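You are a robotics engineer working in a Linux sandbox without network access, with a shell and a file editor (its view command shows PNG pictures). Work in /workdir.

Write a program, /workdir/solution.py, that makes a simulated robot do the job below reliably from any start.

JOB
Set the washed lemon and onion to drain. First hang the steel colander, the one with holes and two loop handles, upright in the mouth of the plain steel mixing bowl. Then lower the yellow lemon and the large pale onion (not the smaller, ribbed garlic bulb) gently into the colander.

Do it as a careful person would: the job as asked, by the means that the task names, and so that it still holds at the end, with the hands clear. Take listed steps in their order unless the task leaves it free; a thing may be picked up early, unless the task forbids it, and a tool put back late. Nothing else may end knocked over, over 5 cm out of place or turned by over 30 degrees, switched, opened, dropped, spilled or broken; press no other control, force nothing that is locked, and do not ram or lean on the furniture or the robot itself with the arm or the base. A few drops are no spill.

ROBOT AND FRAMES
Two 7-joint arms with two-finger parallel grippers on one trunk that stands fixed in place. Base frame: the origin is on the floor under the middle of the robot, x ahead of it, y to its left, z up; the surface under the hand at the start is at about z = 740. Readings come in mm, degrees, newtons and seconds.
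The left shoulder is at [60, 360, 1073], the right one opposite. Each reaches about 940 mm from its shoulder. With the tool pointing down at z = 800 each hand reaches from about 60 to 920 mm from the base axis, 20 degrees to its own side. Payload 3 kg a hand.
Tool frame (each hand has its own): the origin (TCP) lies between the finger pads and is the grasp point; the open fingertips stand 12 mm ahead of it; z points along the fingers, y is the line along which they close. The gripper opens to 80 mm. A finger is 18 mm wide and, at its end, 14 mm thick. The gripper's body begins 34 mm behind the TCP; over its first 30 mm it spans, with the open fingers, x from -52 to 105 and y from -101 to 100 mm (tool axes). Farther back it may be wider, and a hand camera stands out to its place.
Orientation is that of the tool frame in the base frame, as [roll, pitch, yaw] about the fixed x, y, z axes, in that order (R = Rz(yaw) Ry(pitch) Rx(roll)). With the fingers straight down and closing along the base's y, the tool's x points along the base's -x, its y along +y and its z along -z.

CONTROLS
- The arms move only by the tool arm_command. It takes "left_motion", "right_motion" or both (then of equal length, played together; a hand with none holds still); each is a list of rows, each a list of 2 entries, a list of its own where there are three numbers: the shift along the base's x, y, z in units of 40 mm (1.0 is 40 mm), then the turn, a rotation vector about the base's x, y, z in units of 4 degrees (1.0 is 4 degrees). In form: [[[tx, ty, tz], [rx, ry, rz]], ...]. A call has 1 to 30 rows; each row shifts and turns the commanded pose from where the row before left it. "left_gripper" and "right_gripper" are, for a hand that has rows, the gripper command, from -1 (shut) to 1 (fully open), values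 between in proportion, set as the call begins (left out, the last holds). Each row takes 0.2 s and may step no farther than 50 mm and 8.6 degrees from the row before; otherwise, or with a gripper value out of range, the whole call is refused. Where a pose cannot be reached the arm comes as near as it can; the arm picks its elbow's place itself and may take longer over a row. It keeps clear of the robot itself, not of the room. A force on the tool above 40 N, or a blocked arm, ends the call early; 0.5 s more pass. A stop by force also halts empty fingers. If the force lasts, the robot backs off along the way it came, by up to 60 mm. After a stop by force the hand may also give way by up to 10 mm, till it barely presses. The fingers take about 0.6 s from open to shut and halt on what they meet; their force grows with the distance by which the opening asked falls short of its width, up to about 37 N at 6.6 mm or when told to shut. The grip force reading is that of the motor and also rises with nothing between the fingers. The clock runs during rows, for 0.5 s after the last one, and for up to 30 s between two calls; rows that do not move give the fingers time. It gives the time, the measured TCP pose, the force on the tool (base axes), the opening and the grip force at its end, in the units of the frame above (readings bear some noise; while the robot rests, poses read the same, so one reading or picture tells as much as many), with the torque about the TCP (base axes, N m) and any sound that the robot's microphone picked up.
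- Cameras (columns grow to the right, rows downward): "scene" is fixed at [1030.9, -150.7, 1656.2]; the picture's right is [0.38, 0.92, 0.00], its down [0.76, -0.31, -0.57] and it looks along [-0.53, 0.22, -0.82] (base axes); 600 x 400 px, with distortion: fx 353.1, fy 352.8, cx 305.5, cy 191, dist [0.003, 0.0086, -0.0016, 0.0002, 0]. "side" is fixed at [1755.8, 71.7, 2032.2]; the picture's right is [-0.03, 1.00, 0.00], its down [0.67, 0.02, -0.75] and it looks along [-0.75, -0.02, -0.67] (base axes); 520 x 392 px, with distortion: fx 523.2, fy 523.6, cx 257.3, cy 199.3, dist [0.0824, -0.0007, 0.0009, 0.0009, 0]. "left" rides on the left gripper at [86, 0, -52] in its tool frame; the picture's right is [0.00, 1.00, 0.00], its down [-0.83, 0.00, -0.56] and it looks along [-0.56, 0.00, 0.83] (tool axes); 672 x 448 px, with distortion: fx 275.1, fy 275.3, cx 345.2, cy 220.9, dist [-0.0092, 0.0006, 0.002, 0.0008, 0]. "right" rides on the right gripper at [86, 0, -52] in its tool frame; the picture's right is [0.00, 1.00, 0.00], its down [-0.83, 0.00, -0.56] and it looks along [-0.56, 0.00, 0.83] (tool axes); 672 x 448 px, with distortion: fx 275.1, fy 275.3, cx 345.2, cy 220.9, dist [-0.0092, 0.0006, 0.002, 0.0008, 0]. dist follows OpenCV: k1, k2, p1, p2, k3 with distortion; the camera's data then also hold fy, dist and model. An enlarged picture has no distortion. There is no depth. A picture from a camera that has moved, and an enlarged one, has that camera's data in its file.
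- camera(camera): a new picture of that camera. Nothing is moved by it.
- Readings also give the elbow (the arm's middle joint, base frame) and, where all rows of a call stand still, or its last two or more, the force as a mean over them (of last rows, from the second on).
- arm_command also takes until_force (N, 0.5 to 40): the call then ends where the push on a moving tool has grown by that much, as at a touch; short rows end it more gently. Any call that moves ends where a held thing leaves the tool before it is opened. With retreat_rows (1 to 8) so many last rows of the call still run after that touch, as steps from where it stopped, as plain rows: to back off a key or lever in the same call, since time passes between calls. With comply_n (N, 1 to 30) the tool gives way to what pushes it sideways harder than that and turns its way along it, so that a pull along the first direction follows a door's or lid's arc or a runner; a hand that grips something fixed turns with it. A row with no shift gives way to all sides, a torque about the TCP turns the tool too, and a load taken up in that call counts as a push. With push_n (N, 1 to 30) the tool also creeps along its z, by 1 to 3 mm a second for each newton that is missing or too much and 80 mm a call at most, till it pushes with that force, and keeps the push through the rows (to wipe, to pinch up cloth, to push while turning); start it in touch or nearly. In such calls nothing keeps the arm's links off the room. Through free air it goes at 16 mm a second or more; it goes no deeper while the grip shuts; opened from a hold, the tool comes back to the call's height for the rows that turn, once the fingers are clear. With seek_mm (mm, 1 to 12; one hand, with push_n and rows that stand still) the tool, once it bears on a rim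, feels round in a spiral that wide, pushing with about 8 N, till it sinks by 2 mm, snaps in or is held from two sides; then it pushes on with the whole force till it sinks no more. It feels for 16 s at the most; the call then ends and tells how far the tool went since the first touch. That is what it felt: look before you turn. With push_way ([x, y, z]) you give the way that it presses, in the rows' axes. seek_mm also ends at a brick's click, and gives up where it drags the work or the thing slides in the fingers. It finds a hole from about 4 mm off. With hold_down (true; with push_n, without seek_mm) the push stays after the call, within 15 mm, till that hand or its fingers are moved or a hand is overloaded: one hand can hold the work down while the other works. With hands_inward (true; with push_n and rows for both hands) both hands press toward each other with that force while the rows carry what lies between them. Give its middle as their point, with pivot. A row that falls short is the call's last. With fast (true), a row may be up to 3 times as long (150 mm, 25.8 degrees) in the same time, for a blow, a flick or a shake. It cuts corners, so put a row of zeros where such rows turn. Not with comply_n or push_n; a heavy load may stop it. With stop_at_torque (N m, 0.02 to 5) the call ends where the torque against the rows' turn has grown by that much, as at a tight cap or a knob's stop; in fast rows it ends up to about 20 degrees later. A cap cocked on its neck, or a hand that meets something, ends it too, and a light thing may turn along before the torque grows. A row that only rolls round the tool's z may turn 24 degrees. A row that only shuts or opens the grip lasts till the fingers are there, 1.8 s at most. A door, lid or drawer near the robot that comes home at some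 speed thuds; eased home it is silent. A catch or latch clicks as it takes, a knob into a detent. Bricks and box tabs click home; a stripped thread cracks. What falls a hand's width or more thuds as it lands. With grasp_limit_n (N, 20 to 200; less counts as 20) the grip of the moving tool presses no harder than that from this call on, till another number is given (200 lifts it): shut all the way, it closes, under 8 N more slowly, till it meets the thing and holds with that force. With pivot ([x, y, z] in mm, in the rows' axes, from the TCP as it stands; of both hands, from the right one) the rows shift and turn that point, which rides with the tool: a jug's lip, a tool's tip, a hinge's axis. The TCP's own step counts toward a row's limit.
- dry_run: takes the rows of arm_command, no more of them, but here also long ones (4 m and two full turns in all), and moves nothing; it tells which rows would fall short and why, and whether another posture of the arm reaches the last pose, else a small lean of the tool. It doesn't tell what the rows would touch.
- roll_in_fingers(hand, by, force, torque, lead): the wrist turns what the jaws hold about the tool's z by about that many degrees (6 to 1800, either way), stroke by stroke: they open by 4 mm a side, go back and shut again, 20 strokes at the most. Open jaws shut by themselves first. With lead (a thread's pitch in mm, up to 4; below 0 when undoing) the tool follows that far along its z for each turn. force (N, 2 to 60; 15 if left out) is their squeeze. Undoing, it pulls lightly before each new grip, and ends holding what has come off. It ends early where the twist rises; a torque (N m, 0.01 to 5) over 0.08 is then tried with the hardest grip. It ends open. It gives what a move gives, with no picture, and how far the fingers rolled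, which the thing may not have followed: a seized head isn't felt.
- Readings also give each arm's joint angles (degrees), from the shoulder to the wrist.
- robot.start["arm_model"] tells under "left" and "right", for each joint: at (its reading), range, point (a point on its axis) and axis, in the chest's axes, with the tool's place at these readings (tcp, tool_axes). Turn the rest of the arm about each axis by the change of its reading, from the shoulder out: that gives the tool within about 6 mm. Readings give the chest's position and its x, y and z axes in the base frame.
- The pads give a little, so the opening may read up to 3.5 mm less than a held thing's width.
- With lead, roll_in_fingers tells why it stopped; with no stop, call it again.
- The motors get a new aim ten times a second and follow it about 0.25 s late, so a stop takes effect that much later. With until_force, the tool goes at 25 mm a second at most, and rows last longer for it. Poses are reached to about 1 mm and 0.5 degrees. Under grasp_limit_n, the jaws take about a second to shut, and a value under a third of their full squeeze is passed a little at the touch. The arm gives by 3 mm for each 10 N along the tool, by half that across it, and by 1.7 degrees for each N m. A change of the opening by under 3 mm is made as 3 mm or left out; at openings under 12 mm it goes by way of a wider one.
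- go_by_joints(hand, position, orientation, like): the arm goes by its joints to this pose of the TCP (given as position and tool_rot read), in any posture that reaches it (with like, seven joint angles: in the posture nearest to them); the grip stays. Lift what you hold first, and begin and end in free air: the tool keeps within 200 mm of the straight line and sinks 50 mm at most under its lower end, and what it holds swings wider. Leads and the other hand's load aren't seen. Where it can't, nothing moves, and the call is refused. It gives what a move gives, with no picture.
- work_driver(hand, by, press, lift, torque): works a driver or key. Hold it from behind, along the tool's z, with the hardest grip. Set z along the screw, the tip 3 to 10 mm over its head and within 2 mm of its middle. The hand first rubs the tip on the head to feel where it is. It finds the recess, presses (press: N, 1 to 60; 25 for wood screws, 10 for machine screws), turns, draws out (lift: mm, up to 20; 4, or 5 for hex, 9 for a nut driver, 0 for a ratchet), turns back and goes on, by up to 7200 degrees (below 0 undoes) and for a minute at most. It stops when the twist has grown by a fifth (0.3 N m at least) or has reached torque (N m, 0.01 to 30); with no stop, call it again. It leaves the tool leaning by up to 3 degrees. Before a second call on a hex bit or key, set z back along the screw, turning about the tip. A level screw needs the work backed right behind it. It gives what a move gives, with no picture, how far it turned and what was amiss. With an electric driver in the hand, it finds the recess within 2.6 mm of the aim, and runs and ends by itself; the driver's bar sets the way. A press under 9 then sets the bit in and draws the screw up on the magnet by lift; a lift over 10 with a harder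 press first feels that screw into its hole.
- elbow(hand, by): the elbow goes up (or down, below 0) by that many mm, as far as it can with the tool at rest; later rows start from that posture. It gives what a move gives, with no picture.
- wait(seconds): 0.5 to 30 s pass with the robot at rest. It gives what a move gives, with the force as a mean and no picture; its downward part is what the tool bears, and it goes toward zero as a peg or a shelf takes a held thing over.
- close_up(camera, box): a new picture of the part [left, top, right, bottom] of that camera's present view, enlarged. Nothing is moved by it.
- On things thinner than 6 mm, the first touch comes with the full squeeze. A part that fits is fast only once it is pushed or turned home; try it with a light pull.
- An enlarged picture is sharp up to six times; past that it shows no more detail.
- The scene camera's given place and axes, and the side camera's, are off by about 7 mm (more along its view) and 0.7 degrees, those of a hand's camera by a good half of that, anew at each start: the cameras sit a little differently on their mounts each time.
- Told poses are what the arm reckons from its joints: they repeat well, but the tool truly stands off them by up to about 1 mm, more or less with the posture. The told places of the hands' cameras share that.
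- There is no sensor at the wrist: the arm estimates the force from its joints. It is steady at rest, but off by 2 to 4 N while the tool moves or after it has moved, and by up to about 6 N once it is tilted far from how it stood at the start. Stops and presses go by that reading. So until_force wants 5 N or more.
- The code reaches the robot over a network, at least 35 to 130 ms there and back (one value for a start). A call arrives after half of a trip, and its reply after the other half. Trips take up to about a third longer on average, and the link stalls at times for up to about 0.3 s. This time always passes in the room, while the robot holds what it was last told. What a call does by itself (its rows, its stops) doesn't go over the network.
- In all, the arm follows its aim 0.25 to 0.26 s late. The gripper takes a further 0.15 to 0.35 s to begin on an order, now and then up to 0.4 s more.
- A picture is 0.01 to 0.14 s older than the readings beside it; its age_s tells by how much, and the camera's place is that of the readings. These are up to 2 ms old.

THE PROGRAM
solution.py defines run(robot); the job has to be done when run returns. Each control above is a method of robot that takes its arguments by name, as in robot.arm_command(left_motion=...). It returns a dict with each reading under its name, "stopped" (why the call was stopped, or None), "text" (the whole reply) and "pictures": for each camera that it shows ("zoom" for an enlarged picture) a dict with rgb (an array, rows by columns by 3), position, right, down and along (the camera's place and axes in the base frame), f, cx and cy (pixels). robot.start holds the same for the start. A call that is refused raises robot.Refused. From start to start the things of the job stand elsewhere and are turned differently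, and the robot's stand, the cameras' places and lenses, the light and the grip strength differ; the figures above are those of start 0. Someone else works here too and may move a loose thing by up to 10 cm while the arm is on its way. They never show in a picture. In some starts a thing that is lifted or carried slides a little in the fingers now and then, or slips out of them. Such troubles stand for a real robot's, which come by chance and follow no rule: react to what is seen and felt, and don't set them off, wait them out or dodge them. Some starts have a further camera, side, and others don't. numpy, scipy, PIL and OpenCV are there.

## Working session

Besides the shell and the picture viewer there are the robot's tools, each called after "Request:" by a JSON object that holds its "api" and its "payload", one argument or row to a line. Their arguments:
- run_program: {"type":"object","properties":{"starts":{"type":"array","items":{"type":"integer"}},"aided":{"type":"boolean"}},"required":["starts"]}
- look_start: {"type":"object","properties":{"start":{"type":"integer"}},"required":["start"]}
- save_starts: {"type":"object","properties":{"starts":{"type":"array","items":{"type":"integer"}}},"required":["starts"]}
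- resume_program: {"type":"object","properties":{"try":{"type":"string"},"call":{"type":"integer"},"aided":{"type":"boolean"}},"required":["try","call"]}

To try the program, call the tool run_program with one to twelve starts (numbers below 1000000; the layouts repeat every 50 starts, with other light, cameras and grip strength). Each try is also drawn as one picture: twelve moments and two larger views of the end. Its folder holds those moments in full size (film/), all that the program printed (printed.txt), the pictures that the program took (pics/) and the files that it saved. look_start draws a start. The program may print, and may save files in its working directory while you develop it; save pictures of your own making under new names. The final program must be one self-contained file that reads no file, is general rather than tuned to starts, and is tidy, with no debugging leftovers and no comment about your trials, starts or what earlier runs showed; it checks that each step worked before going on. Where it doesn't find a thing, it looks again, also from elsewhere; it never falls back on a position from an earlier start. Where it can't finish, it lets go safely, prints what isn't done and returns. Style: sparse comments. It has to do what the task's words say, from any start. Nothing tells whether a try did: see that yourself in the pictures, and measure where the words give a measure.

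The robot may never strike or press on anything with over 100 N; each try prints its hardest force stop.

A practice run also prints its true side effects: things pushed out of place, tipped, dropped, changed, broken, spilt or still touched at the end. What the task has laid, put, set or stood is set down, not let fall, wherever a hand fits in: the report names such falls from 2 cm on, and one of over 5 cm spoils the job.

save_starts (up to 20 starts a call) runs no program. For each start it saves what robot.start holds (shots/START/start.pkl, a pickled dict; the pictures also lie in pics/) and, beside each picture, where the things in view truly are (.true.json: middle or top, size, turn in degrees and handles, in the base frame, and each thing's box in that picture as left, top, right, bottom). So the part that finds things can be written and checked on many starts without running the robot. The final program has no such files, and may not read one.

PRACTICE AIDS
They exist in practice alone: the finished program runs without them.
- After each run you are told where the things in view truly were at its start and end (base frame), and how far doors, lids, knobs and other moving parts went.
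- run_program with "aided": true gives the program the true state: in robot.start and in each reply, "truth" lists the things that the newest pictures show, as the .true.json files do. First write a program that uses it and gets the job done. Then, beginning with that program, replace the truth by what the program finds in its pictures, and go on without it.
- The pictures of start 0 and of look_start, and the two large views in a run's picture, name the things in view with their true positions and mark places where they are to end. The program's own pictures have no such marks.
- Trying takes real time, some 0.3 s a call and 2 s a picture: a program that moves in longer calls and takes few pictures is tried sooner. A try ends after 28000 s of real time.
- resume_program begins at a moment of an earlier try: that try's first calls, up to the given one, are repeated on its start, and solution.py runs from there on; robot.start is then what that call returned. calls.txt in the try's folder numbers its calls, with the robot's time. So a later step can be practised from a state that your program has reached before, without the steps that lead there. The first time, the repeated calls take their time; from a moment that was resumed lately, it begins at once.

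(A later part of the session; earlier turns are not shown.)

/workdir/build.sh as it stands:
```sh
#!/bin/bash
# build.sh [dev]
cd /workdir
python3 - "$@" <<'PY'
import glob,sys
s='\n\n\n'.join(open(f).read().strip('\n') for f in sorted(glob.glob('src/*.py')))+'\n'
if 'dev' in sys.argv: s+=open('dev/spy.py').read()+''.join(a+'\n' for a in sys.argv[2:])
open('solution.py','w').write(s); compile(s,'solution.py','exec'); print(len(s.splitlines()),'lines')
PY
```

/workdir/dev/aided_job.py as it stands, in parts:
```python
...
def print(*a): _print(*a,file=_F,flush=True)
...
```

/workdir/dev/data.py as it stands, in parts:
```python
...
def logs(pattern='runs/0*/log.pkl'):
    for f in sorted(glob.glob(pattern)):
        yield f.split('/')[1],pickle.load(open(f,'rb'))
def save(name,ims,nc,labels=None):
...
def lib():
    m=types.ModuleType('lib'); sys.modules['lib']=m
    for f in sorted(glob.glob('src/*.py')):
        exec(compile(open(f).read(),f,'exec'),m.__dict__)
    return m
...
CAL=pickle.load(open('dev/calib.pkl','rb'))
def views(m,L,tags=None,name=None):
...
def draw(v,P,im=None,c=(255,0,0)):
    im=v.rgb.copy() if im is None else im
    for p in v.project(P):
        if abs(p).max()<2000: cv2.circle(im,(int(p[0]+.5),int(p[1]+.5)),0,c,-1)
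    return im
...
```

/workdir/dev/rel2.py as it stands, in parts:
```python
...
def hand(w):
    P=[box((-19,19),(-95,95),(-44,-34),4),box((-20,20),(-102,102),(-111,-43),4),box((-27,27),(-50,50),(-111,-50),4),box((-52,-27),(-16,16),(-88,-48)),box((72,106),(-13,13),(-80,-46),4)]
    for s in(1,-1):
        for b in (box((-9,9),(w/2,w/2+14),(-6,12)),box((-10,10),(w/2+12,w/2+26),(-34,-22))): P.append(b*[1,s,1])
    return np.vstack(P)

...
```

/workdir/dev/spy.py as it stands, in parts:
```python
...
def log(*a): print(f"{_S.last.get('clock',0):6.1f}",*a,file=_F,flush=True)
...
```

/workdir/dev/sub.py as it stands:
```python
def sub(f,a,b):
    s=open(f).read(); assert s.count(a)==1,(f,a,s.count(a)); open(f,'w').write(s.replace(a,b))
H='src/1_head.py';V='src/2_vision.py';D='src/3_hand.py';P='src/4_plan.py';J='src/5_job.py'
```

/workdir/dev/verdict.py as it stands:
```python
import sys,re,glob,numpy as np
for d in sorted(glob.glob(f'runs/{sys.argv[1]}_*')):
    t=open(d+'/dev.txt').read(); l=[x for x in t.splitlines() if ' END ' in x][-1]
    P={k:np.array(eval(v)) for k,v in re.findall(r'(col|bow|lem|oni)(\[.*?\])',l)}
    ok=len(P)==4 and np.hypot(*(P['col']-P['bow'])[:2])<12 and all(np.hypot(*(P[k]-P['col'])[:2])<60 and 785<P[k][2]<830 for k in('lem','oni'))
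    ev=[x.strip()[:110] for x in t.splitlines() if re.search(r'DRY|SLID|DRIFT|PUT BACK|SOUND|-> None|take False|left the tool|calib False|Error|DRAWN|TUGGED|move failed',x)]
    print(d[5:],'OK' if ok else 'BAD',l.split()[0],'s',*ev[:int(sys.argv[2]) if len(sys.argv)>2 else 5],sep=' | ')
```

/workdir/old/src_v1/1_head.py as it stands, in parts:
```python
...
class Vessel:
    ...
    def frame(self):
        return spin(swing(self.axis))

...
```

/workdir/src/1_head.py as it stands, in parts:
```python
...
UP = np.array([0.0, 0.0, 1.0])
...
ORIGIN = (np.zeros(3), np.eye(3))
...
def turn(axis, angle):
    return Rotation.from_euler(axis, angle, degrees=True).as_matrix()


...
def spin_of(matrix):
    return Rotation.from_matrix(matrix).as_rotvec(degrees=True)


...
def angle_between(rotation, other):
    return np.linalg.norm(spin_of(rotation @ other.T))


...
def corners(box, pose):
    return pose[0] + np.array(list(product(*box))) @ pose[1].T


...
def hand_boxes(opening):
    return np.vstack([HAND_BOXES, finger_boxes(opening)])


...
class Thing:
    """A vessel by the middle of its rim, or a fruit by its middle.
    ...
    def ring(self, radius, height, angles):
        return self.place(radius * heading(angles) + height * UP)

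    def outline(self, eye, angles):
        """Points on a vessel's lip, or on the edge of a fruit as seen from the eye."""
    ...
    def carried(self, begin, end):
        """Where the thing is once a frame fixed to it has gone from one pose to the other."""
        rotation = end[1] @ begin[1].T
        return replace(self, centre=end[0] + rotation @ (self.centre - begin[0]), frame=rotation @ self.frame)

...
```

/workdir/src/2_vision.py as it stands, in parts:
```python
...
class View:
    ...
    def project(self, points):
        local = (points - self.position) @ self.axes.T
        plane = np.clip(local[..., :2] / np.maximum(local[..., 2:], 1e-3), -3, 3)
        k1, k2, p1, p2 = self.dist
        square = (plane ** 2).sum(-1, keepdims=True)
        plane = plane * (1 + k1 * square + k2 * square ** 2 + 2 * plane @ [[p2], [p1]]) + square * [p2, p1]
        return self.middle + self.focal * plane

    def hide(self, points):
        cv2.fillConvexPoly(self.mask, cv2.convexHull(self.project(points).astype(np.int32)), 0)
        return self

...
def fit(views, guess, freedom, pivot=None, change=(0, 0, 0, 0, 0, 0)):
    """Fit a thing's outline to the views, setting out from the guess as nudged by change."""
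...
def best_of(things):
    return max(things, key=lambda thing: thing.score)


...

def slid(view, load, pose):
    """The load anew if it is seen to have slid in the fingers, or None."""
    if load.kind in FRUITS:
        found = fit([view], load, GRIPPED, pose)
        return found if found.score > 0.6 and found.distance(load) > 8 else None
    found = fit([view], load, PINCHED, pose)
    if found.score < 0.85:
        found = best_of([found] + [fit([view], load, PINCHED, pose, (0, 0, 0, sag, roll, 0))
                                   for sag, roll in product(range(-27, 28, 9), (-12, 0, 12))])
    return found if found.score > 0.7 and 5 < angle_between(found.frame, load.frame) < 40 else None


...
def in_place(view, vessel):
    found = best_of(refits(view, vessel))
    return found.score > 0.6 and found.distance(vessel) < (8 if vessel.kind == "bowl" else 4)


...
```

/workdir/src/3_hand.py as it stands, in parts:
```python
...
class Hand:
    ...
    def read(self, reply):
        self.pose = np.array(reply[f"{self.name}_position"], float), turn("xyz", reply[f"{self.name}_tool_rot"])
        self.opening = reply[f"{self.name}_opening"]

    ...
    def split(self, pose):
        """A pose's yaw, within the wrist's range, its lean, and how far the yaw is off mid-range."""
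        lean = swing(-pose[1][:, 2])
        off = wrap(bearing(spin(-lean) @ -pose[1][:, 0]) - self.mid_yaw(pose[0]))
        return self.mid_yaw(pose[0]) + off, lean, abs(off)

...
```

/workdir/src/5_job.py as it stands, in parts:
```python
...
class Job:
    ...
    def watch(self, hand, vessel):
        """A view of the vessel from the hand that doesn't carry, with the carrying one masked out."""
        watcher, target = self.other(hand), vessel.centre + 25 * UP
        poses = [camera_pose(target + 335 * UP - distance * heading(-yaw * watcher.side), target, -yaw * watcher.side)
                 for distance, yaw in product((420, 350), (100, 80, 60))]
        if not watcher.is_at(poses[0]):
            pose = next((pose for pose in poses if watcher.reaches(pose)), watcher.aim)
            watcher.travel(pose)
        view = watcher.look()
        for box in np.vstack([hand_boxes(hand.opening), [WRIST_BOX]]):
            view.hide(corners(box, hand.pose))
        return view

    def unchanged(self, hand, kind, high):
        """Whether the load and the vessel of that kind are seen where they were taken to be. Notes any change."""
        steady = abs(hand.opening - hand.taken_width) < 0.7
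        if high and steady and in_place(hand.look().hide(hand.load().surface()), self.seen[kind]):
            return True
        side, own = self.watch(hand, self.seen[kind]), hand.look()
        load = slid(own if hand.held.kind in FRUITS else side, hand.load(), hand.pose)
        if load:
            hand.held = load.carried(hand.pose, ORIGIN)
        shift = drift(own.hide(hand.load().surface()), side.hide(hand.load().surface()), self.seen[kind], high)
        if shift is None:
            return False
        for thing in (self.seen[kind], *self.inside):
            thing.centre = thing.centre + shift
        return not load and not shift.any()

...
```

```bash
cd /workdir && cat dev/t_slid.py | head -30; cat > dev/t_slid2.py <<'E'
import sys,re; sys.path.insert(0,'dev')
from data import *
m=lib(); ims=[];lab=[]
def cal(name):
    t=open(f'runs/{name}/dev.txt').read()
    return [(np.array(a.split(),float),np.array(b.split(),float)) for a,b in re.findall(r'calib True \[(.*?)\] \[(.*?)\]',t)]
for name,idx in(('040_start203',(13,15,17,19,21,25)),('037_start226',(17,19))):
    _,L=next(logs(f'runs/{name}/log.pkl')); C=cal(name)
    for n,c in zip(('right','left'),C): CAL[name,n]=(c[0],c[1]+m.CAMERA_MOUNT)
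    H,V=views(m,L,None,name)
    for i in idx:
        v=V[i]; r=v.read; pose=(np.array(r['left_position'],float),m.turn('xyz',r['left_tool_rot']))
        for box in np.vstack([m.hand_boxes(r['left_opening']),[m.WRIST_BOX]]): v.hide(m.corners(box,pose))
        sgn=-1
        col=m.Thing('colander',np.zeros(3)); g=(col.ring(98.,-11.5,90),m.turn('z',90)@m.turn('y',12)@m.turn('z',-90)@m.DOWN)
        held=col.carried(g,m.ORIGIN)
        load=held.carried(m.ORIGIN,pose)
        F=[m.fit([v],load,m.PINCHED,pose,(0,0,0,sag,roll,0)) for sag in range(-27,28,9) for roll in(-12,0,12)]
        f=m.best_of(F); loc=f.carried(pose,m.ORIGIN)
        print(name,i,v.cam,held.centre,'best',round(f.score,2),loc.centre,round(m.angle_between(f.frame,load.frame),1),m.spin_of(loc.frame@held.frame.T),sorted([round(float(x.score),2) for x in F])[::-1][:5])
        im=draw(v,f.outline(v.position,np.arange(0,360,6.)),v.rgb*(0.6+0.4*v.mask[...,None])); c=v.project(f.centre).astype(int)
        ims.append(cv2.resize(im[max(c[1]-75,0):c[1]+75,c[0]-110:c[0]+110],None,fx=2.2,fy=2.2)); lab.append(f'{name} {i} {f.score:.2f}')
save('a',ims,4,lab)
E
python3 dev/t_slid2.py
```

```text
import sys; sys.path.insert(0,'dev')
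from t_own import *
rng=np.random.default_rng(0)
def nominal(pose):
    loads=[]
    for s in (1,-1):
        R=m.turn('y',m.WALL_SLOPE)@m.turn('z',90*s)@m.DOWN
        c=m.Thing('colander',np.zeros(3)); loads.append(c.carried((c.ring(98.,-11.5,0.),R),pose))
    return min(loads,key=lambda l:l.tilt)
for name,L in logs(sys.argv[1]):
    C,A=setup(L)
    for i,v in enumerate(A):
        if v is None or v.tag!='rev_colander' or v.read[v.cam+'_opening']<79: continue
        own=A[i+1]; op=own.read[own.cam+'_opening']
        if own.tag!='rev_colander' or op<1: continue
        for box in np.vstack([m.hand_boxes(op),[m.WRIST_BOX]]): v.hide(m.corners(box,own.pose))
        load=nominal(own.pose); t=time.time(); r=m.slid(v,load,own.pose); t=time.time()-t
        out=f"{name} z{own.pose[0][2]:.0f} op{op} T{own.T['colander'].get('tilt')} -> "+(f"tilt{r.tilt:.1f} s{r.score:.2f} {r.centre-load.centre}" if r else 'None')+f" {t:.1f}s |"
        if op<4:
          for ch in ([0,0,0,8,0,0],[0,0,0,-8,0,0],[0,0,0,17,0,0],[0,0,0,-17,0,0],[0,0,0,0,12,0],[0,0,0,0,-20,0],[0,0,3,26,5,0],[0,0,3,-26,5,0]):
            g0=load.nudged(np.array(ch,float),own.pose); g=m.slid(v,g0,own.pose)
            out+=f" {g.distance(load):.0f}/{np.linalg.norm(m.spin_of(g.frame@load.frame.T)):.0f}" if g else ' None'
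        print(out)
040_start203 13 right [  0.  -98.2   9.1] best 0.65 [ -4.5 -90.2  44.9] 19.3 [-19.3  -0.4  -0. ] [0.65, 0.64, 0.62, 0.53, 0.47]
040_start203 15 right [  0.  -98.2   9.1] best 0.62 [ -4.5 -90.   46.6] 18.0 [-18.   -0.1  -0. ] [0.62, 0.61, 0.61, 0.61, 0.51]
040_start203 17 right [  0.  -98.2   9.1] best 0.67 [ -4.1 -90.1  46.2] 18.1 [-18.1  -0.5  -0. ] [0.67, 0.66, 0.65, 0.64, 0.46]
040_start203 19 right [  0.  -98.2   9.1] best 0.71 [ -4.  -90.   46.4] 18.2 [-18.2  -0.5  -0. ] [0.71, 0.71, 0.7, 0.69, 0.48]
040_start203 21 right [  0.  -98.2   9.1] best 0.62 [ -4.5 -89.2  44.9] 18.5 [-18.4   1.6  -0. ] [0.62, 0.61, 0.6, 0.6, 0.59]
040_start203 25 right [  0.  -98.2   9.1] best 0.89 [ -5.5 -89.4  45. ] 18.7 [-18.7   0.8  -0. ] [0.89, 0.89, 0.88, 0.88, 0.88]
037_start226 17 right [  0.  -98.2   9.1] best 0.79 [ -2.9 -91.5  40.8] 18.1 [-17.9  -2.2  -0. ] [0.79, 0.73, 0.72, 0.72, 0.71]
037_start226 19 right [  0.  -98.2   9.1] best 0.81 [ -5.1 -92.2  42. ] 17.1 [-17.   -1.2  -0. ] [0.81, 0.8, 0.8, 0.79, 0.78]
```

View /workdir/view/a.png

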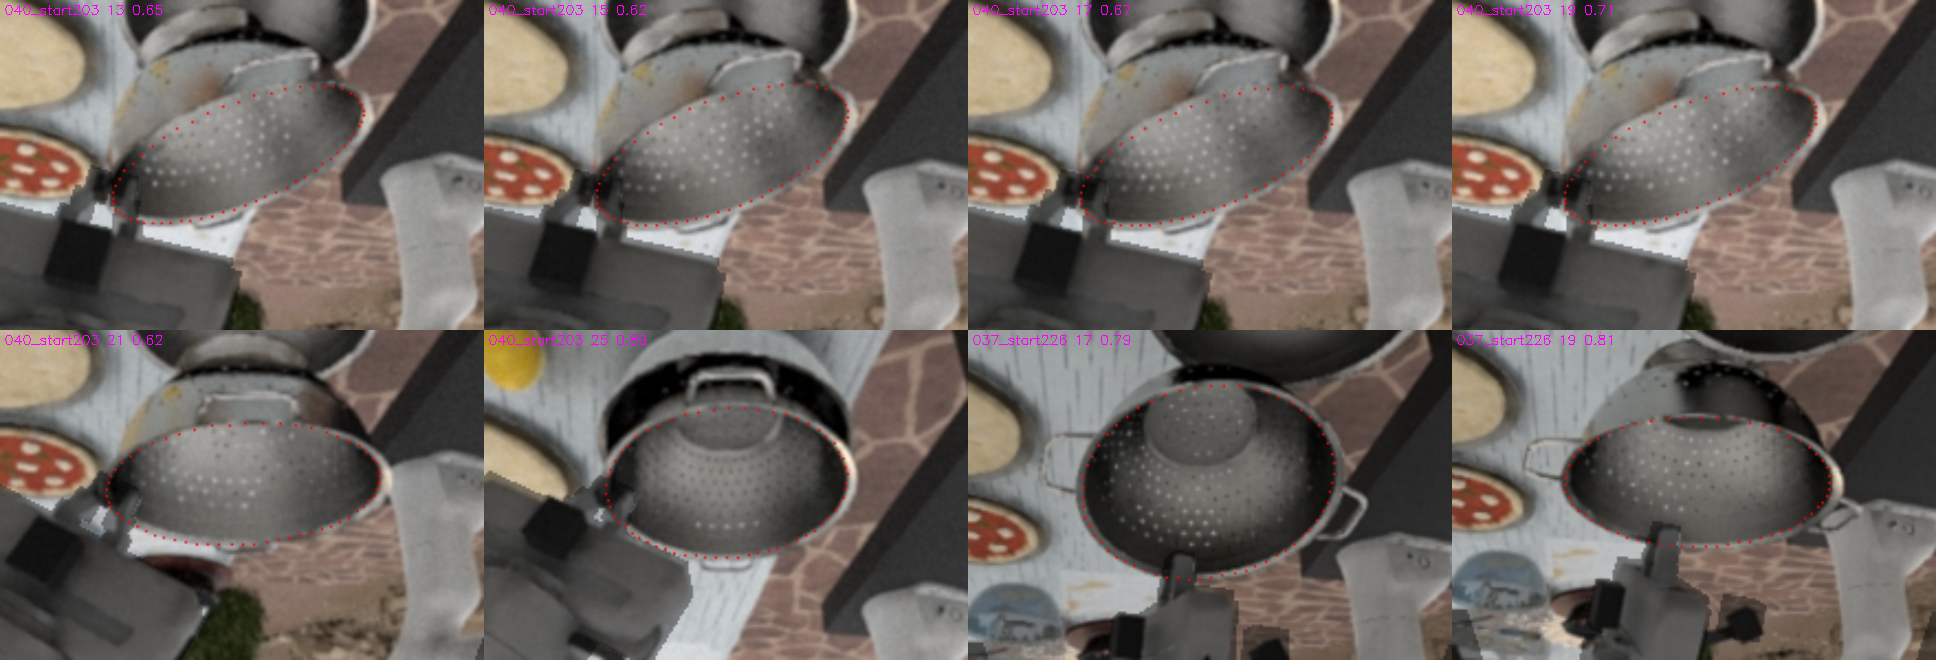

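```bash
cd /workdir && python3 - <<'E'
import sys; sys.path.insert(0,'dev')
from sub import *
sub(V,'''def slid(view, load, pose):
    """The load anew if it is seen to have slid in the fingers, or None."""''','''def slid(view, load, pose, felt):
    """The load anew if it is seen to have slid in the fingers, or None. A slide that was felt needs less proof."""''')
sub(V,"""    return found if found.score > 0.7 and 5 <""","""    return found if found.score > (0.5 if felt else 0.7) and 5 <""")
sub(J,"""        steady = abs(hand.opening - hand.taken_width) < 0.7
        if high and steady and in_place(""","""        felt = abs(hand.opening - hand.taken_width) > 0.7
        if high and not felt and in_place(""")
sub(J,"""hand.load(), hand.pose)
        if load:
            hand.held = load.carried(hand.pose, ORIGIN)
""","""hand.load(), hand.pose, felt)
        if load:
            hand.held, hand.taken_width = load.carried(hand.pose, ORIGIN), hand.opening
""")
sub(J,"target + 335 * UP","target + 365 * UP")
E
./build.sh dev; awk 'length>120{print FILENAME": "FNR}' src/*.py
```

```text
1277 lines
```

Request:
{"api": "run_program", "payload": {
  "starts": [203,212,213,214,215,216,217,218,219,220,221,222],
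  "aided": true
}}

```text
start 203: the program ran to its end; ended at 231 s after 127 calls; force stops 0; side effects: none; picture: runs/041_start203/film.png
truly, at the start (base frame, mm): colander middle [419.0, 234.0, 796.0], turned -95.0 degrees; mixing bowl top [455.0, -106.0, 744.0], turned -84.0 degrees; lemon middle [658.0, -108.0, 768.0], turned -92.0 degrees; onion middle [761.0, -212.0, 779.0], turned 98.0 degrees; steel mixing bowl middle [455.0, -106.0, 795.0], turned -84.0 degrees; tomato middle [632.0, -424.0, 788.0]; piece of mozzarella middle [673.0, 409.0, 754.0], turned 114.0 degrees; basil leaf middle [704.0, 391.0, 752.0], turned 140.0 degrees; piece of mozzarella middle [720.0, 359.0, 754.0], turned 71.0 degrees; wooden spoon middle [740.0, -326.0, 747.0], turned 0.0 degrees; mushroom middle [737.0, -434.0, 782.0], turned 37.0 degrees; piece of mozzarella middle [694.0, 475.0, 754.0], turned 167.0 degrees; piece of mozzarella middle [734.0, 427.0, 754.0], turned 160.0 degrees; margherita pizza middle [740.0, 425.0, 750.0], turned 40.0 degrees; pizza pan middle [740.0, 425.0, 747.0], turned 0.0 degrees; basil leaf middle [764.0, 405.0, 752.0], turned 50.0 degrees
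truly, at the end (base frame, mm): colander middle [454.0, -106.0, 808.0], turned -90.0 degrees; mixing bowl top [455.0, -106.0, 744.0], turned -84.0 degrees; lemon middle [417.0, -108.0, 798.0], turned -83.0 degrees; onion middle [472.0, -82.0, 811.0], turned 171.0 degrees; tomato middle [632.0, -424.0, 788.0]; tomato middle [638.0, -520.0, 788.0]
truly, parts that move: dial turns from 0 (shut) to 355 (open) degrees: 0 at the start, 0 to 0 on the way, 0 at the end
The colander hangs in the bowl, with the lemon and the onion in it.

start 212: the program ran to its end; ended at 240 s after 129 calls; force stops 0; side effects: none; picture: runs/041_start212/film.png
truly, at the start (base frame, mm): colander middle [419.0, 186.0, 796.0], turned 89.0 degrees; mixing bowl top [426.0, -183.0, 744.0], turned 19.0 degrees; lemon middle [733.0, -105.0, 768.0], turned 148.0 degrees; onion middle [724.0, -222.0, 779.0], turned 61.0 degrees; steel mixing bowl middle [426.0, -183.0, 795.0], turned 19.0 degrees; piece of mozzarella middle [673.0, 409.0, 754.0], turned 114.0 degrees; piece of mozzarella middle [720.0, 359.0, 754.0], turned 71.0 degrees; basil leaf middle [704.0, 391.0, 752.0], turned 140.0 degrees; piece of mozzarella middle [734.0, 427.0, 754.0], turned 160.0 degrees; piece of mozzarella middle [694.0, 475.0, 754.0], turned 167.0 degrees; margherita pizza middle [740.0, 425.0, 750.0], turned 40.0 degrees; basil leaf middle [764.0, 405.0, 752.0], turned 50.0 degrees; pizza pan middle [740.0, 425.0, 747.0], turned 0.0 degrees; piece of mozzarella middle [788.0, 379.0, 754.0], turned 54.0 degrees; plain pizza base middle [740.0, 120.0, 750.0], turned 80.0 degrees; tomato middle [632.0, -424.0, 788.0]
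truly, at the end (base frame, mm): colander middle [426.0, -183.0, 808.0], turned 90.0 degrees; mixing bowl top [426.0, -183.0, 744.0], turned 19.0 degrees; lemon middle [421.0, -215.0, 799.0], turned 153.0 degrees; onion middle [426.0, -149.0, 813.0], turned 34.0 degrees; steel mixing bowl middle [426.0, -183.0, 795.0], turned 19.0 degrees; tomato middle [632.0, -424.0, 788.0]; tomato middle [638.0, -520.0, 788.0]
truly, parts that move: dial turns from 0 (shut) to 355 (open) degrees: 0 at the start, 0 to 0 on the way, 0 at the end
The colander hangs in the bowl, with the lemon and the onion in it.

start 213: the program ran to its end; ended at 226 s after 127 calls; force stops 0; side effects: none; picture: runs/041_start213/film.png
truly, at the start (base frame, mm): colander middle [520.0, 250.0, 796.0], turned 90.0 degrees; mixing bowl top [481.0, -215.0, 744.0], turned -77.0 degrees; lemon middle [556.0, 6.0, 768.0], turned 103.0 degrees; onion middle [816.0, -188.0, 779.0], turned 50.0 degrees; steel mixing bowl middle [481.0, -215.0, 795.0], turned -77.0 degrees; tomato middle [682.0, -374.0, 788.0]; plain pizza base middle [790.0, 170.0, 750.0], turned 80.0 degrees; pizza pan middle [790.0, 170.0, 747.0], turned 0.0 degrees; piece of mozzarella middle [770.0, 409.0, 754.0], turned 71.0 degrees; piece of mozzarella middle [723.0, 459.0, 754.0], turned 114.0 degrees
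truly, at the end (base frame, mm): colander middle [480.0, -215.0, 808.0], turned 121.0 degrees; lemon middle [465.0, -242.0, 797.0], turned -170.0 degrees; onion middle [491.0, -183.0, 816.0], turned 33.0 degrees; steel mixing bowl middle [481.0, -215.0, 795.0], turned -77.0 degrees
The colander hangs in the bowl, with the lemon and the onion in it.

start 214: the program ran to its end; ended at 224 s after 129 calls; force stops 0; side effects: none; picture: runs/041_start214/film.png
truly, at the start (base frame, mm): colander middle [429.0, 237.0, 796.0], turned -88.0 degrees; mixing bowl top [430.0, -196.0, 744.0], turned -104.0 degrees; lemon middle [681.0, -145.0, 768.0], turned -137.0 degrees; onion middle [828.0, -189.0, 779.0], turned -73.0 degrees; steel mixing bowl middle [430.0, -196.0, 795.0], turned -104.0 degrees; piece of mozzarella middle [673.0, 409.0, 754.0], turned 114.0 degrees; piece of mozzarella middle [720.0, 359.0, 754.0], turned 71.0 degrees; basil leaf middle [704.0, 391.0, 752.0], turned 140.0 degrees; tomato middle [632.0, -424.0, 788.0]; piece of mozzarella middle [734.0, 427.0, 754.0], turned 160.0 degrees
truly, at the end (base frame, mm): colander middle [429.0, -196.0, 808.0], turned -89.0 degrees; mixing bowl top [430.0, -196.0, 744.0], turned -104.0 degrees; lemon middle [392.0, -191.0, 797.0], turned -102.0 degrees; onion middle [455.0, -178.0, 812.0], turned -53.0 degrees; steel mixing bowl middle [430.0, -196.0, 795.0], turned -104.0 degrees; tomato middle [632.0, -424.0, 788.0]; tomato middle [638.0, -520.0, 788.0]
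truly, parts that move: dial turns from 0 (shut) to 355 (open) degrees: 0 at the start, 0 to 0 on the way, 0 at the end
The colander hangs in the bowl, with the lemon and the onion in it.

start 215: the program ran to its end; ended at 220 s after 128 calls; force stops 0; side effects: none; picture: runs/041_start215/film.png
truly, at the start (base frame, mm): colander middle [468.0, 313.0, 796.0], turned 176.0 degrees; mixing bowl top [540.0, -120.0, 744.0], turned 0.0 degrees; lemon middle [755.0, -78.0, 768.0], turned 166.0 degrees; onion middle [864.0, -216.0, 779.0], turned -22.0 degrees; steel mixing bowl middle [540.0, -120.0, 795.0], turned 0.0 degrees; piece of mozzarella middle [723.0, 409.0, 754.0], turned 114.0 degrees; basil leaf middle [754.0, 391.0, 752.0], turned 140.0 degrees; piece of mozzarella middle [770.0, 359.0, 754.0], turned 71.0 degrees; tomato middle [682.0, -424.0, 788.0]
truly, at the end (base frame, mm): colander middle [540.0, -121.0, 808.0], turned 170.0 degrees; mixing bowl top [540.0, -120.0, 744.0], turned 0.0 degrees; lemon middle [512.0, -139.0, 798.0], turned 152.0 degrees; onion middle [554.0, -94.0, 812.0], turned -66.0 degrees
truly, parts that move: dial turns from 0 (shut) to 355 (open) degrees: 0 at the start, 0 to 0 on the way, 0 at the end
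The colander hangs in the bowl, with the lemon and the onion in it.

start 216: the program ran to its end; ended at 235 s after 127 calls; force stops 0; side effects: none; picture: runs/041_start216/film.png
truly, at the start (base frame, mm): colander middle [411.0, 259.0, 796.0], turned 77.0 degrees; mixing bowl top [402.0, -308.0, 744.0], turned -86.0 degrees; lemon middle [813.0, -192.0, 768.0], turned 102.0 degrees; onion middle [640.0, -144.0, 779.0], turned 39.0 degrees; steel mixing bowl middle [402.0, -308.0, 795.0], turned -86.0 degrees; piece of mozzarella middle [673.0, 409.0, 754.0], turned 114.0 degrees; piece of mozzarella middle [720.0, 359.0, 754.0], turned 71.0 degrees; basil leaf middle [704.0, 391.0, 752.0], turned 140.0 degrees; tomato middle [632.0, -424.0, 788.0]; piece of mozzarella middle [734.0, 427.0, 754.0], turned 160.0 degrees; piece of mozzarella middle [694.0, 475.0, 754.0], turned 167.0 degrees; margherita pizza middle [740.0, 425.0, 750.0], turned 40.0 degrees; basil leaf middle [764.0, 405.0, 752.0], turned 50.0 degrees; pizza pan middle [740.0, 425.0, 747.0], turned 0.0 degrees; piece of mozzarella middle [788.0, 379.0, 754.0], turned 54.0 degrees; plain pizza base middle [740.0, 120.0, 750.0], turned 80.0 degrees
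truly, at the end (base frame, mm): colander middle [401.0, -308.0, 808.0], turned 70.0 degrees; mixing bowl top [402.0, -308.0, 744.0], turned -86.0 degrees; lemon middle [369.0, -301.0, 797.0], turned 62.0 degrees; onion middle [424.0, -336.0, 815.0], turned 62.0 degrees; steel mixing bowl middle [402.0, -308.0, 795.0], turned -86.0 degrees; tomato middle [632.0, -424.0, 788.0]; tomato middle [638.0, -520.0, 788.0]
truly, parts that move: dial turns from 0 (shut) to 355 (open) degrees: 0 at the start, 0 to 0 on the way, 0 at the end
The colander hangs in the bowl, with the lemon and the onion in it.

start 217: the program ran to its end; ended at 236 s after 127 calls; force stops 0; side effects: none; picture: runs/041_start217/film.png
truly, at the start (base frame, mm): colander middle [520.0, 200.0, 796.0], turned 90.0 degrees; mixing bowl top [468.0, -180.0, 744.0], turned 109.0 degrees; lemon middle [736.0, -108.0, 768.0], turned -85.0 degrees; onion middle [860.0, -131.0, 779.0], turned 53.0 degrees; steel mixing bowl middle [468.0, -180.0, 795.0], turned 109.0 degrees; tomato middle [682.0, -424.0, 788.0]; piece of mozzarella middle [723.0, 409.0, 754.0], turned 114.0 degrees; wooden spoon middle [790.0, -326.0, 747.0], turned 0.0 degrees; basil leaf middle [754.0, 391.0, 752.0], turned 140.0 degrees; piece of mozzarella middle [770.0, 359.0, 754.0], turned 71.0 degrees
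truly, at the end (base frame, mm): colander middle [468.0, -180.0, 808.0], turned 100.0 degrees; mixing bowl top [468.0, -180.0, 744.0], turned 109.0 degrees; lemon middle [433.0, -169.0, 797.0], turned -110.0 degrees; onion middle [489.0, -189.0, 811.0], turned 2.0 degrees; steel mixing bowl middle [468.0, -180.0, 795.0], turned 109.0 degrees
truly, parts that move: dial turns from 0 (shut) to 355 (open) degrees: 0 at the start, 0 to 0 on the way, 0 at the end
The colander hangs in the bowl, with the lemon and the onion in it.

start 218: the program ran to its end; ended at 249 s after 128 calls; force stops 0; side effects: none; picture: runs/041_start218/film.png
truly, at the start (base frame, mm): colander middle [402.0, 191.0, 796.0], turned 90.0 degrees; mixing bowl top [490.0, -120.0, 744.0], turned 0.0 degrees; lemon middle [783.0, -120.0, 768.0], turned 122.0 degrees; onion middle [678.0, -235.0, 779.0], turned -37.0 degrees; steel mixing bowl middle [490.0, -120.0, 795.0], turned 0.0 degrees; tomato middle [632.0, -424.0, 788.0]; piece of mozzarella middle [673.0, 409.0, 754.0], turned 114.0 degrees; piece of mozzarella middle [720.0, 359.0, 754.0], turned 71.0 degrees; basil leaf middle [704.0, 391.0, 752.0], turned 140.0 degrees; wooden spoon middle [740.0, -326.0, 747.0], turned 0.0 degrees; piece of mozzarella middle [734.0, 427.0, 754.0], turned 160.0 degrees; piece of mozzarella middle [694.0, 475.0, 754.0], turned 167.0 degrees; margherita pizza middle [740.0, 425.0, 750.0], turned 40.0 degrees; basil leaf middle [764.0, 405.0, 752.0], turned 50.0 degrees; pizza pan middle [740.0, 425.0, 747.0], turned 0.0 degrees; piece of mozzarella middle [788.0, 379.0, 754.0], turned 54.0 degrees
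truly, at the end (base frame, mm): colander middle [489.0, -120.0, 808.0], turned 91.0 degrees; mixing bowl top [490.0, -120.0, 744.0], turned 0.0 degrees; lemon middle [456.0, -132.0, 797.0], turned 104.0 degrees; onion middle [515.0, -103.0, 815.0], turned 77.0 degrees; tomato middle [632.0, -424.0, 788.0]; tomato middle [638.0, -520.0, 788.0]
truly, parts that move: dial turns from 0 (shut) to 355 (open) degrees: 0 at the start, 0 to 0 on the way, 0 at the end
The colander hangs in the bowl, with the lemon and the onion in it.

start 219: the program ran to its end; ended at 241 s after 143 calls; force stops 0; side effects: none; picture: runs/041_start219/film.png
truly, at the start (base frame, mm): colander middle [420.0, 200.0, 796.0], turned 90.0 degrees; mixing bowl top [370.0, -195.0, 744.0], turned 158.0 degrees; lemon middle [781.0, -93.0, 768.0], turned -89.0 degrees; onion middle [707.0, -225.0, 779.0], turned 92.0 degrees; piece of mozzarella middle [670.0, 359.0, 754.0], turned 71.0 degrees; basil leaf middle [654.0, 391.0, 752.0], turned 140.0 degrees; piece of mozzarella middle [623.0, 409.0, 754.0], turned 114.0 degrees; piece of mozzarella middle [684.0, 427.0, 754.0], turned 160.0 degrees; piece of mozzarella middle [738.0, 379.0, 754.0], turned 54.0 degrees; basil leaf middle [714.0, 405.0, 752.0], turned 50.0 degrees; wooden spoon middle [690.0, -326.0, 747.0], turned 0.0 degrees; margherita pizza middle [690.0, 425.0, 750.0], turned 40.0 degrees; steel mixing bowl middle [370.0, -195.0, 795.0], turned 158.0 degrees; tomato middle [582.0, -424.0, 788.0]; pizza pan middle [690.0, 425.0, 747.0], turned 0.0 degrees; piece of mozzarella middle [644.0, 475.0, 754.0], turned 167.0 degrees
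truly, at the end (base frame, mm): colander middle [369.0, -192.0, 808.0], turned 90.0 degrees; mixing bowl top [369.0, -192.0, 744.0], turned 151.0 degrees; lemon middle [392.0, -214.0, 799.0], turned -100.0 degrees; onion middle [345.0, -170.0, 812.0], turned 122.0 degrees; tomato middle [582.0, -424.0, 788.0]; tomato middle [588.0, -520.0, 788.0]; steel mixing bowl middle [369.0, -192.0, 795.0], turned 151.0 degrees; piece of mozzarella middle [623.0, 409.0, 754.0], turned 114.0 degrees
truly, parts that move: dial turns from 0 (shut) to 355 (open) degrees: 0 at the start, 0 to 0 on the way, 0 at the end
The colander slipped out of the fingers.
The colander hangs in the bowl, with the lemon and the onion in it.

start 220: the program ran to its end; ended at 237 s after 128 calls; force stops 0; side effects: none; picture: runs/041_start220/film.png
truly, at the start (base frame, mm): colander middle [423.0, 165.0, 796.0], turned 87.0 degrees; mixing bowl top [471.0, -219.0, 744.0], turned 90.0 degrees; lemon middle [732.0, -127.0, 768.0], turned -82.0 degrees; onion middle [841.0, -228.0, 779.0], turned -89.0 degrees; steel mixing bowl middle [471.0, -219.0, 795.0], turned 90.0 degrees; plain pizza base middle [740.0, 120.0, 750.0], turned 80.0 degrees; pizza pan middle [740.0, 120.0, 747.0], turned 0.0 degrees; piece of mozzarella middle [720.0, 359.0, 754.0], turned 71.0 degrees; piece of mozzarella middle [673.0, 409.0, 754.0], turned 114.0 degrees
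truly, at the end (base frame, mm): colander middle [470.0, -219.0, 808.0], turned 80.0 degrees; mixing bowl top [471.0, -219.0, 744.0], turned 90.0 degrees; lemon middle [432.0, -214.0, 799.0], turned -123.0 degrees; onion middle [497.0, -211.0, 812.0], turned -65.0 degrees; steel mixing bowl middle [471.0, -219.0, 795.0], turned 90.0 degrees; tomato middle [632.0, -424.0, 788.0]; tomato middle [638.0, -520.0, 788.0]
The colander hangs in the bowl, with the lemon and the onion in it.

start 221: the program ran to its end; ended at 229 s after 128 calls; force stops 0; side effects: none; picture: runs/041_start221/film.png
truly, at the start (base frame, mm): colander middle [485.0, 407.0, 796.0], turned 84.0 degrees; mixing bowl top [467.0, -165.0, 744.0], turned -72.0 degrees; lemon middle [725.0, -54.0, 768.0], turned 8.0 degrees; onion middle [881.0, -68.0, 779.0], turned -15.0 degrees; steel mixing bowl middle [467.0, -165.0, 795.0], turned -72.0 degrees
truly, at the end (base frame, mm): colander middle [467.0, -165.0, 808.0], turned 89.0 degrees; mixing bowl top [467.0, -165.0, 744.0], turned -72.0 degrees; lemon middle [437.0, -147.0, 797.0], turned 25.0 degrees; onion middle [490.0, -175.0, 813.0], turned 29.0 degrees; steel mixing bowl middle [467.0, -165.0, 795.0], turned -72.0 degrees
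truly, parts that move: dial turns from 0 (shut) to 355 (open) degrees: 0 at the start, 0 to 0 on the way, 0 at the end
The colander hangs in the bowl, with the lemon and the onion in it.

start 222: the program ran to its end; ended at 238 s after 127 calls; force stops 0; side effects: none; picture: runs/041_start222/film.png
truly, at the start (base frame, mm): colander middle [469.0, 233.0, 796.0], turned -4.0 degrees; mixing bowl top [471.0, -139.0, 744.0], turned -110.0 degrees; lemon middle [861.0, -89.0, 768.0], turned 75.0 degrees; onion middle [840.0, -200.0, 779.0], turned -25.0 degrees; steel mixing bowl middle [471.0, -139.0, 795.0], turned -110.0 degrees; tomato middle [682.0, -424.0, 788.0]
truly, at the end (base frame, mm): colander middle [471.0, -139.0, 808.0], turned -10.0 degrees; mixing bowl top [471.0, -139.0, 744.0], turned -110.0 degrees; lemon middle [437.0, -154.0, 799.0], turned -40.0 degrees; onion middle [491.0, -118.0, 812.0], turned -53.0 degrees
truly, parts that move: dial turns from 0 (shut) to 355 (open) degrees: 0 at the start, 0 to 0 on the way, 0 at the end
The colander hangs in the bowl, with the lemon and the onion in it.
```

```bash
cd /workdir && python3 dev/verdict.py 041
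```

```text
041_start203 | OK | 231.3 | s
041_start212 | OK | 239.8 | s
041_start213 | OK | 225.5 | s
041_start214 | OK | 223.8 | s
041_start215 | OK | 220.3 | s
041_start216 | OK | 234.7 | s
041_start217 | OK | 235.9 | s
041_start218 | OK | 249.1 | s
041_start219 | OK | 240.9 | s | 62.7   STOP 39 left [470.3, -186.1, 1020.6] 0.0 stopped in row 25 (left hand): the held thing left the tool; t | 62.7   move failed left [ 470.3 -186.1 1020.6] goal [ 468.8 -194.7 1022. ] 0.4 | 64.3 PUT BACK False | 79.2   -> None 0.3s | 136.2   move failed right [ 400.8 -204.6  806.7] goal [ 400.3 -203.8  806.8] 0.2
041_start220 | OK | 236.7 | s
041_start221 | OK | 228.7 | s
041_start222 | OK | 237.6 | s
```

```bash
cd /workdir && cut -c1-200 runs/041_start219/dev.txt | grep -v "    fit" | sed -n 16,48p; python3 dev/t_gap.py 'runs/04[01]*/log.pkl' 2>&1 | cut -c1-170 | tail -30
```

```text
  41.4 approach left colander [517.3 200.3 839.9] yaw-90 lean[ 0. 12.] pic 10
  51.6   -> [  0.  -98.2   9.1]
  53.6 take True 2.8 call 35 force 27.0 [1.4, -1.6, -1.2] [20.0, 17.2, -1.6, 132.0, 6.5, 42.3, -76.8]
  62.7   STOP 39 left [470.3, -186.1, 1020.6] 0.0 stopped in row 25 (left hand): the held thing left the tool; the commanded pose is now the measured one
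  62.7   move failed left [ 470.3 -186.1 1020.6] goal [ 468.8 -194.7 1022. ] 0.4
  64.3 PUT BACK False
  64.3 release left [ 470.1 -186.  1020.6] 0.0 [ 371.7 -186.  1028.5] call 40
  64.3   truth col[369.0, -192.0, 808.0]t3 bow[369.0, -192.0, 795.0]t0 lem[781.0, -93.0, 768.0]t0 oni[707.0, -225.0, 779.0]t0
  68.0 examine bowl [ 370.4 -194.7  849.9] pic 14
  79.2   -> None 0.3s
  79.2 examine colander [ 371.7 -186.   851.5] pic 16
  86.7   holes True 0.044
  86.7   -> colander [ 372.1 -190.8  862.9] s1.00 tilt2.9 yaw90 | err [ 3.1  1.2 -0.4] yaw0 T3 1.0s
  86.7 check ['lemon', 'onion'] col[369.0, -192.0, 808.0]t3 bow[369.0, -192.0, 795.0]t0 lem[781.0, -93.0, 768.0]t0 oni[707.0, -225.0, 779.0]t0
  86.7 examine lemon [787.9 -93.9 768.2] pic 18
  94.8   -> lemon [781.8 -96.2 768.1] s1.00 tilt0.0 yaw94 | err [ 0.8 -3.2  0.1] yaw3 T0 0.3s
  94.8 plans 1206 3.9s left c62 [781.  -95.7 770.3] yaw-78 lean[-11.8 -17.5]
  94.8 plans 287 3.9s right c10 [781.8 -96.7 770. ] yaw90 lean[15. -0.]
  94.8 approach right lemon [781.8 -96.7 770. ] yaw90 lean[15. -0.] pic 20
 110.5   -> [0. 0. 2.]
 113.1 take True 54.7 call 70 force 15.3 [-0.1, -1.4, 3.8] [4.0, 64.1, 20.5, 68.1, -5.3, 45.8, -73.8]
 116.1 plans 10 0.2s right c813 [ 400.3 -203.8  809.8] yaw92 lean[ -9.1 -14.9]
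 121.9 review right [ 400.1 -205.   938.5] 54.5 pic 23 load lemon [ 400.6 -205.3  936.6] s1.00 tilt28.6 yaw91 | err [-0.4 -1.3  1.6] yaw4 T30
 121.9 in_place True 0.1s
 121.9   -> True
 127.0 review right [ 401.4 -204.6  838.7] 54.5 pic 24 load lemon [ 401.9 -204.9  836.8] s1.00 tilt28.6 yaw91 | err [-0.1 -1.9  0.8] yaw4 T30
 131.4   -> True
 136.2   STOP 80 right [400.8, -204.6, 806.7] 54.5 stopped in row 17 (right hand): the force on the tool changed by as much as was asked; the commanded pose now 
 136.2   move failed right [ 400.8 -204.6  806.7] goal [ 400.3 -203.8  806.8] 0.2
 136.2 release right [ 400.8 -204.6  806.7] 54.5 [ 401.3 -204.9  804.8] call 80
 136.2   truth col[369.0, -192.0, 808.0]t4 bow[369.0, -192.0, 795.0]t0 lem[402.0, -202.0, 802.0]t31 oni[707.0, -225.0, 779.0]t0
 140.0 examine colander [ 372.1 -190.8  862.9] pic 27
 152.5   holes True 0.0358
040_start200 lemon fingers-wall [ 4.2 11.3 14.3 12.3 27.2 38.5] body [ 1.4  4.6 31.4 39.8  5.3] lemon  fall 7.0
040_start200 onion fingers-wall [ 5.9 11.3 12.6 16.9 32.  36.3] body [ 1.2  2.7 32.5 38.3 17.5] lemon 1.2 fall 0.0
040_start201 lemon fingers-wall [ 5.7 12.3 14.9 14.3 29.4 37.4] body [ 2.6  3.1 34.8 43.4  7. ] lemon  fall 11.0
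040_start201 onion fingers-wall [ 5.6  6.9  5.4 25.8 29.3 29.1] body [ 0.6  7.6 22.5 19.9 23.1] lemon 19.7 fall 17.0
040_start202 lemon fingers-wall [ 4.4 11.7 14.8 11.  26.  37.4] body [ 0.6  3.  32.  42.5  0.6] lemon  fall 8.0
040_start202 onion fingers-wall [26.9 33.4 34.3  5.6  8.8  8.7] body [ 0.7  2.3 26.  24.4  8.9] lemon 9.0 fall 10.0
040_start203 lemon fingers-wall [ 4.8 11.8 14.7 11.6 26.5 37.8] body [ 1.4  3.1 33.3 41.1  2.7] lemon  fall 7.0
040_start203 onion fingers-wall [28.6 35.2 36.   4.6  7.6  7.6] body [ 5.5  3.6 28.5 54.9  8.4] lemon 15.7 fall 13.0
040_start204 lemon fingers-wall [ 4.3 11.6 14.7 10.6 25.3 36.6] body [ 1.   3.1 31.4 38.6  2.6] lemon  fall 6.0
040_start204 onion fingers-wall [20.2 33.3 36.   4.8 10.  11.6] body [ 0.7  4.9 33.6 42.5 21.6] lemon 9.7 fall 7.0
040_start205 lemon fingers-wall [ 5.1 12.1 15.  13.  27.9 39.1] body [ 2.5  4.1 31.9 40.   6.5] lemon  fall 10.0
040_start205 onion fingers-wall [28.5 35.5 36.6  4.   7.3  7.3] body [ 1.7  4.9 28.2 52.4 11.5] lemon 8.7 fall 9.0
040_start206 lemon fingers-wall [ 6.8 14.  17.1 12.5 27.3 38.5] body [ 3.8  2.  34.6 42.1  4.6] lemon  fall 8.0
040_start206 onion fingers-wall [ 6.6  9.2  8.5 30.5 36.5 36.6] body [ 1.8  4.6 27.7 27.2  8.2] lemon 7.7 fall 14.0
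040_start207 lemon fingers-wall [ 4.3 11.5 14.6 11.5 26.2 37.5] body [ 2.2  3.9 31.5 39.3  2.4] lemon  fall 9.0
040_start207 onion fingers-wall [ 7.3  9.3  8.7 33.4 38.5 38. ] body [ 9.6  4.9 31.6 29.  12.3] lemon 21.3 fall 16.0
040_start209 lemon fingers-wall [ 4.7 11.9 14.9 12.5 27.2 38.5] body [ 3.5  4.4 32.2 40.4  2.7] lemon  fall 10.0
040_start209 onion fingers-wall [27.4 34.3 35.3  6.1  9.7  9.9] body [ 0.5  3.6 30.6 31.   4.2] lemon 11.7 fall 12.0
040_start210 lemon fingers-wall [ 6.7 13.7 16.6 13.9 28.7 38.7] body [ 3.   2.3 34.1 41.7 10.1] lemon  fall 6.0
040_start210 onion fingers-wall [18.2 33.3 36.   4.6  9.9 11.6] body [ 2.1  4.9 33.9 42.1 16.4] lemon 8.5 fall 5.0
040_start211 lemon fingers-wall [ 4.6 11.5 14.4 14.5 29.1 40.3] body [ 3.1  5.2 32.1 41.3  9.4] lemon  fall 9.0
040_start211 onion fingers-wall [18.7 32.7 35.4  5.9 11.4 13.2] body [ 0.4  2.5 33.2 40.3 25.7] lemon 7.5 fall 11.0
Traceback (most recent call last):
  File "/workdir/dev/t_gap.py", line 10, in <module>
    wall=np.vstack([nest.ring(r,h,np.arange(0,360,1.0)) for r,h in np.stack([np.interp(np.arange(0,10.01,.1),range(11),c) for c in m.WALLS['colander'].T],1)])
                    ^^^^^^^^^
AttributeError: 'NoneType' object has no attribute 'ring'
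```

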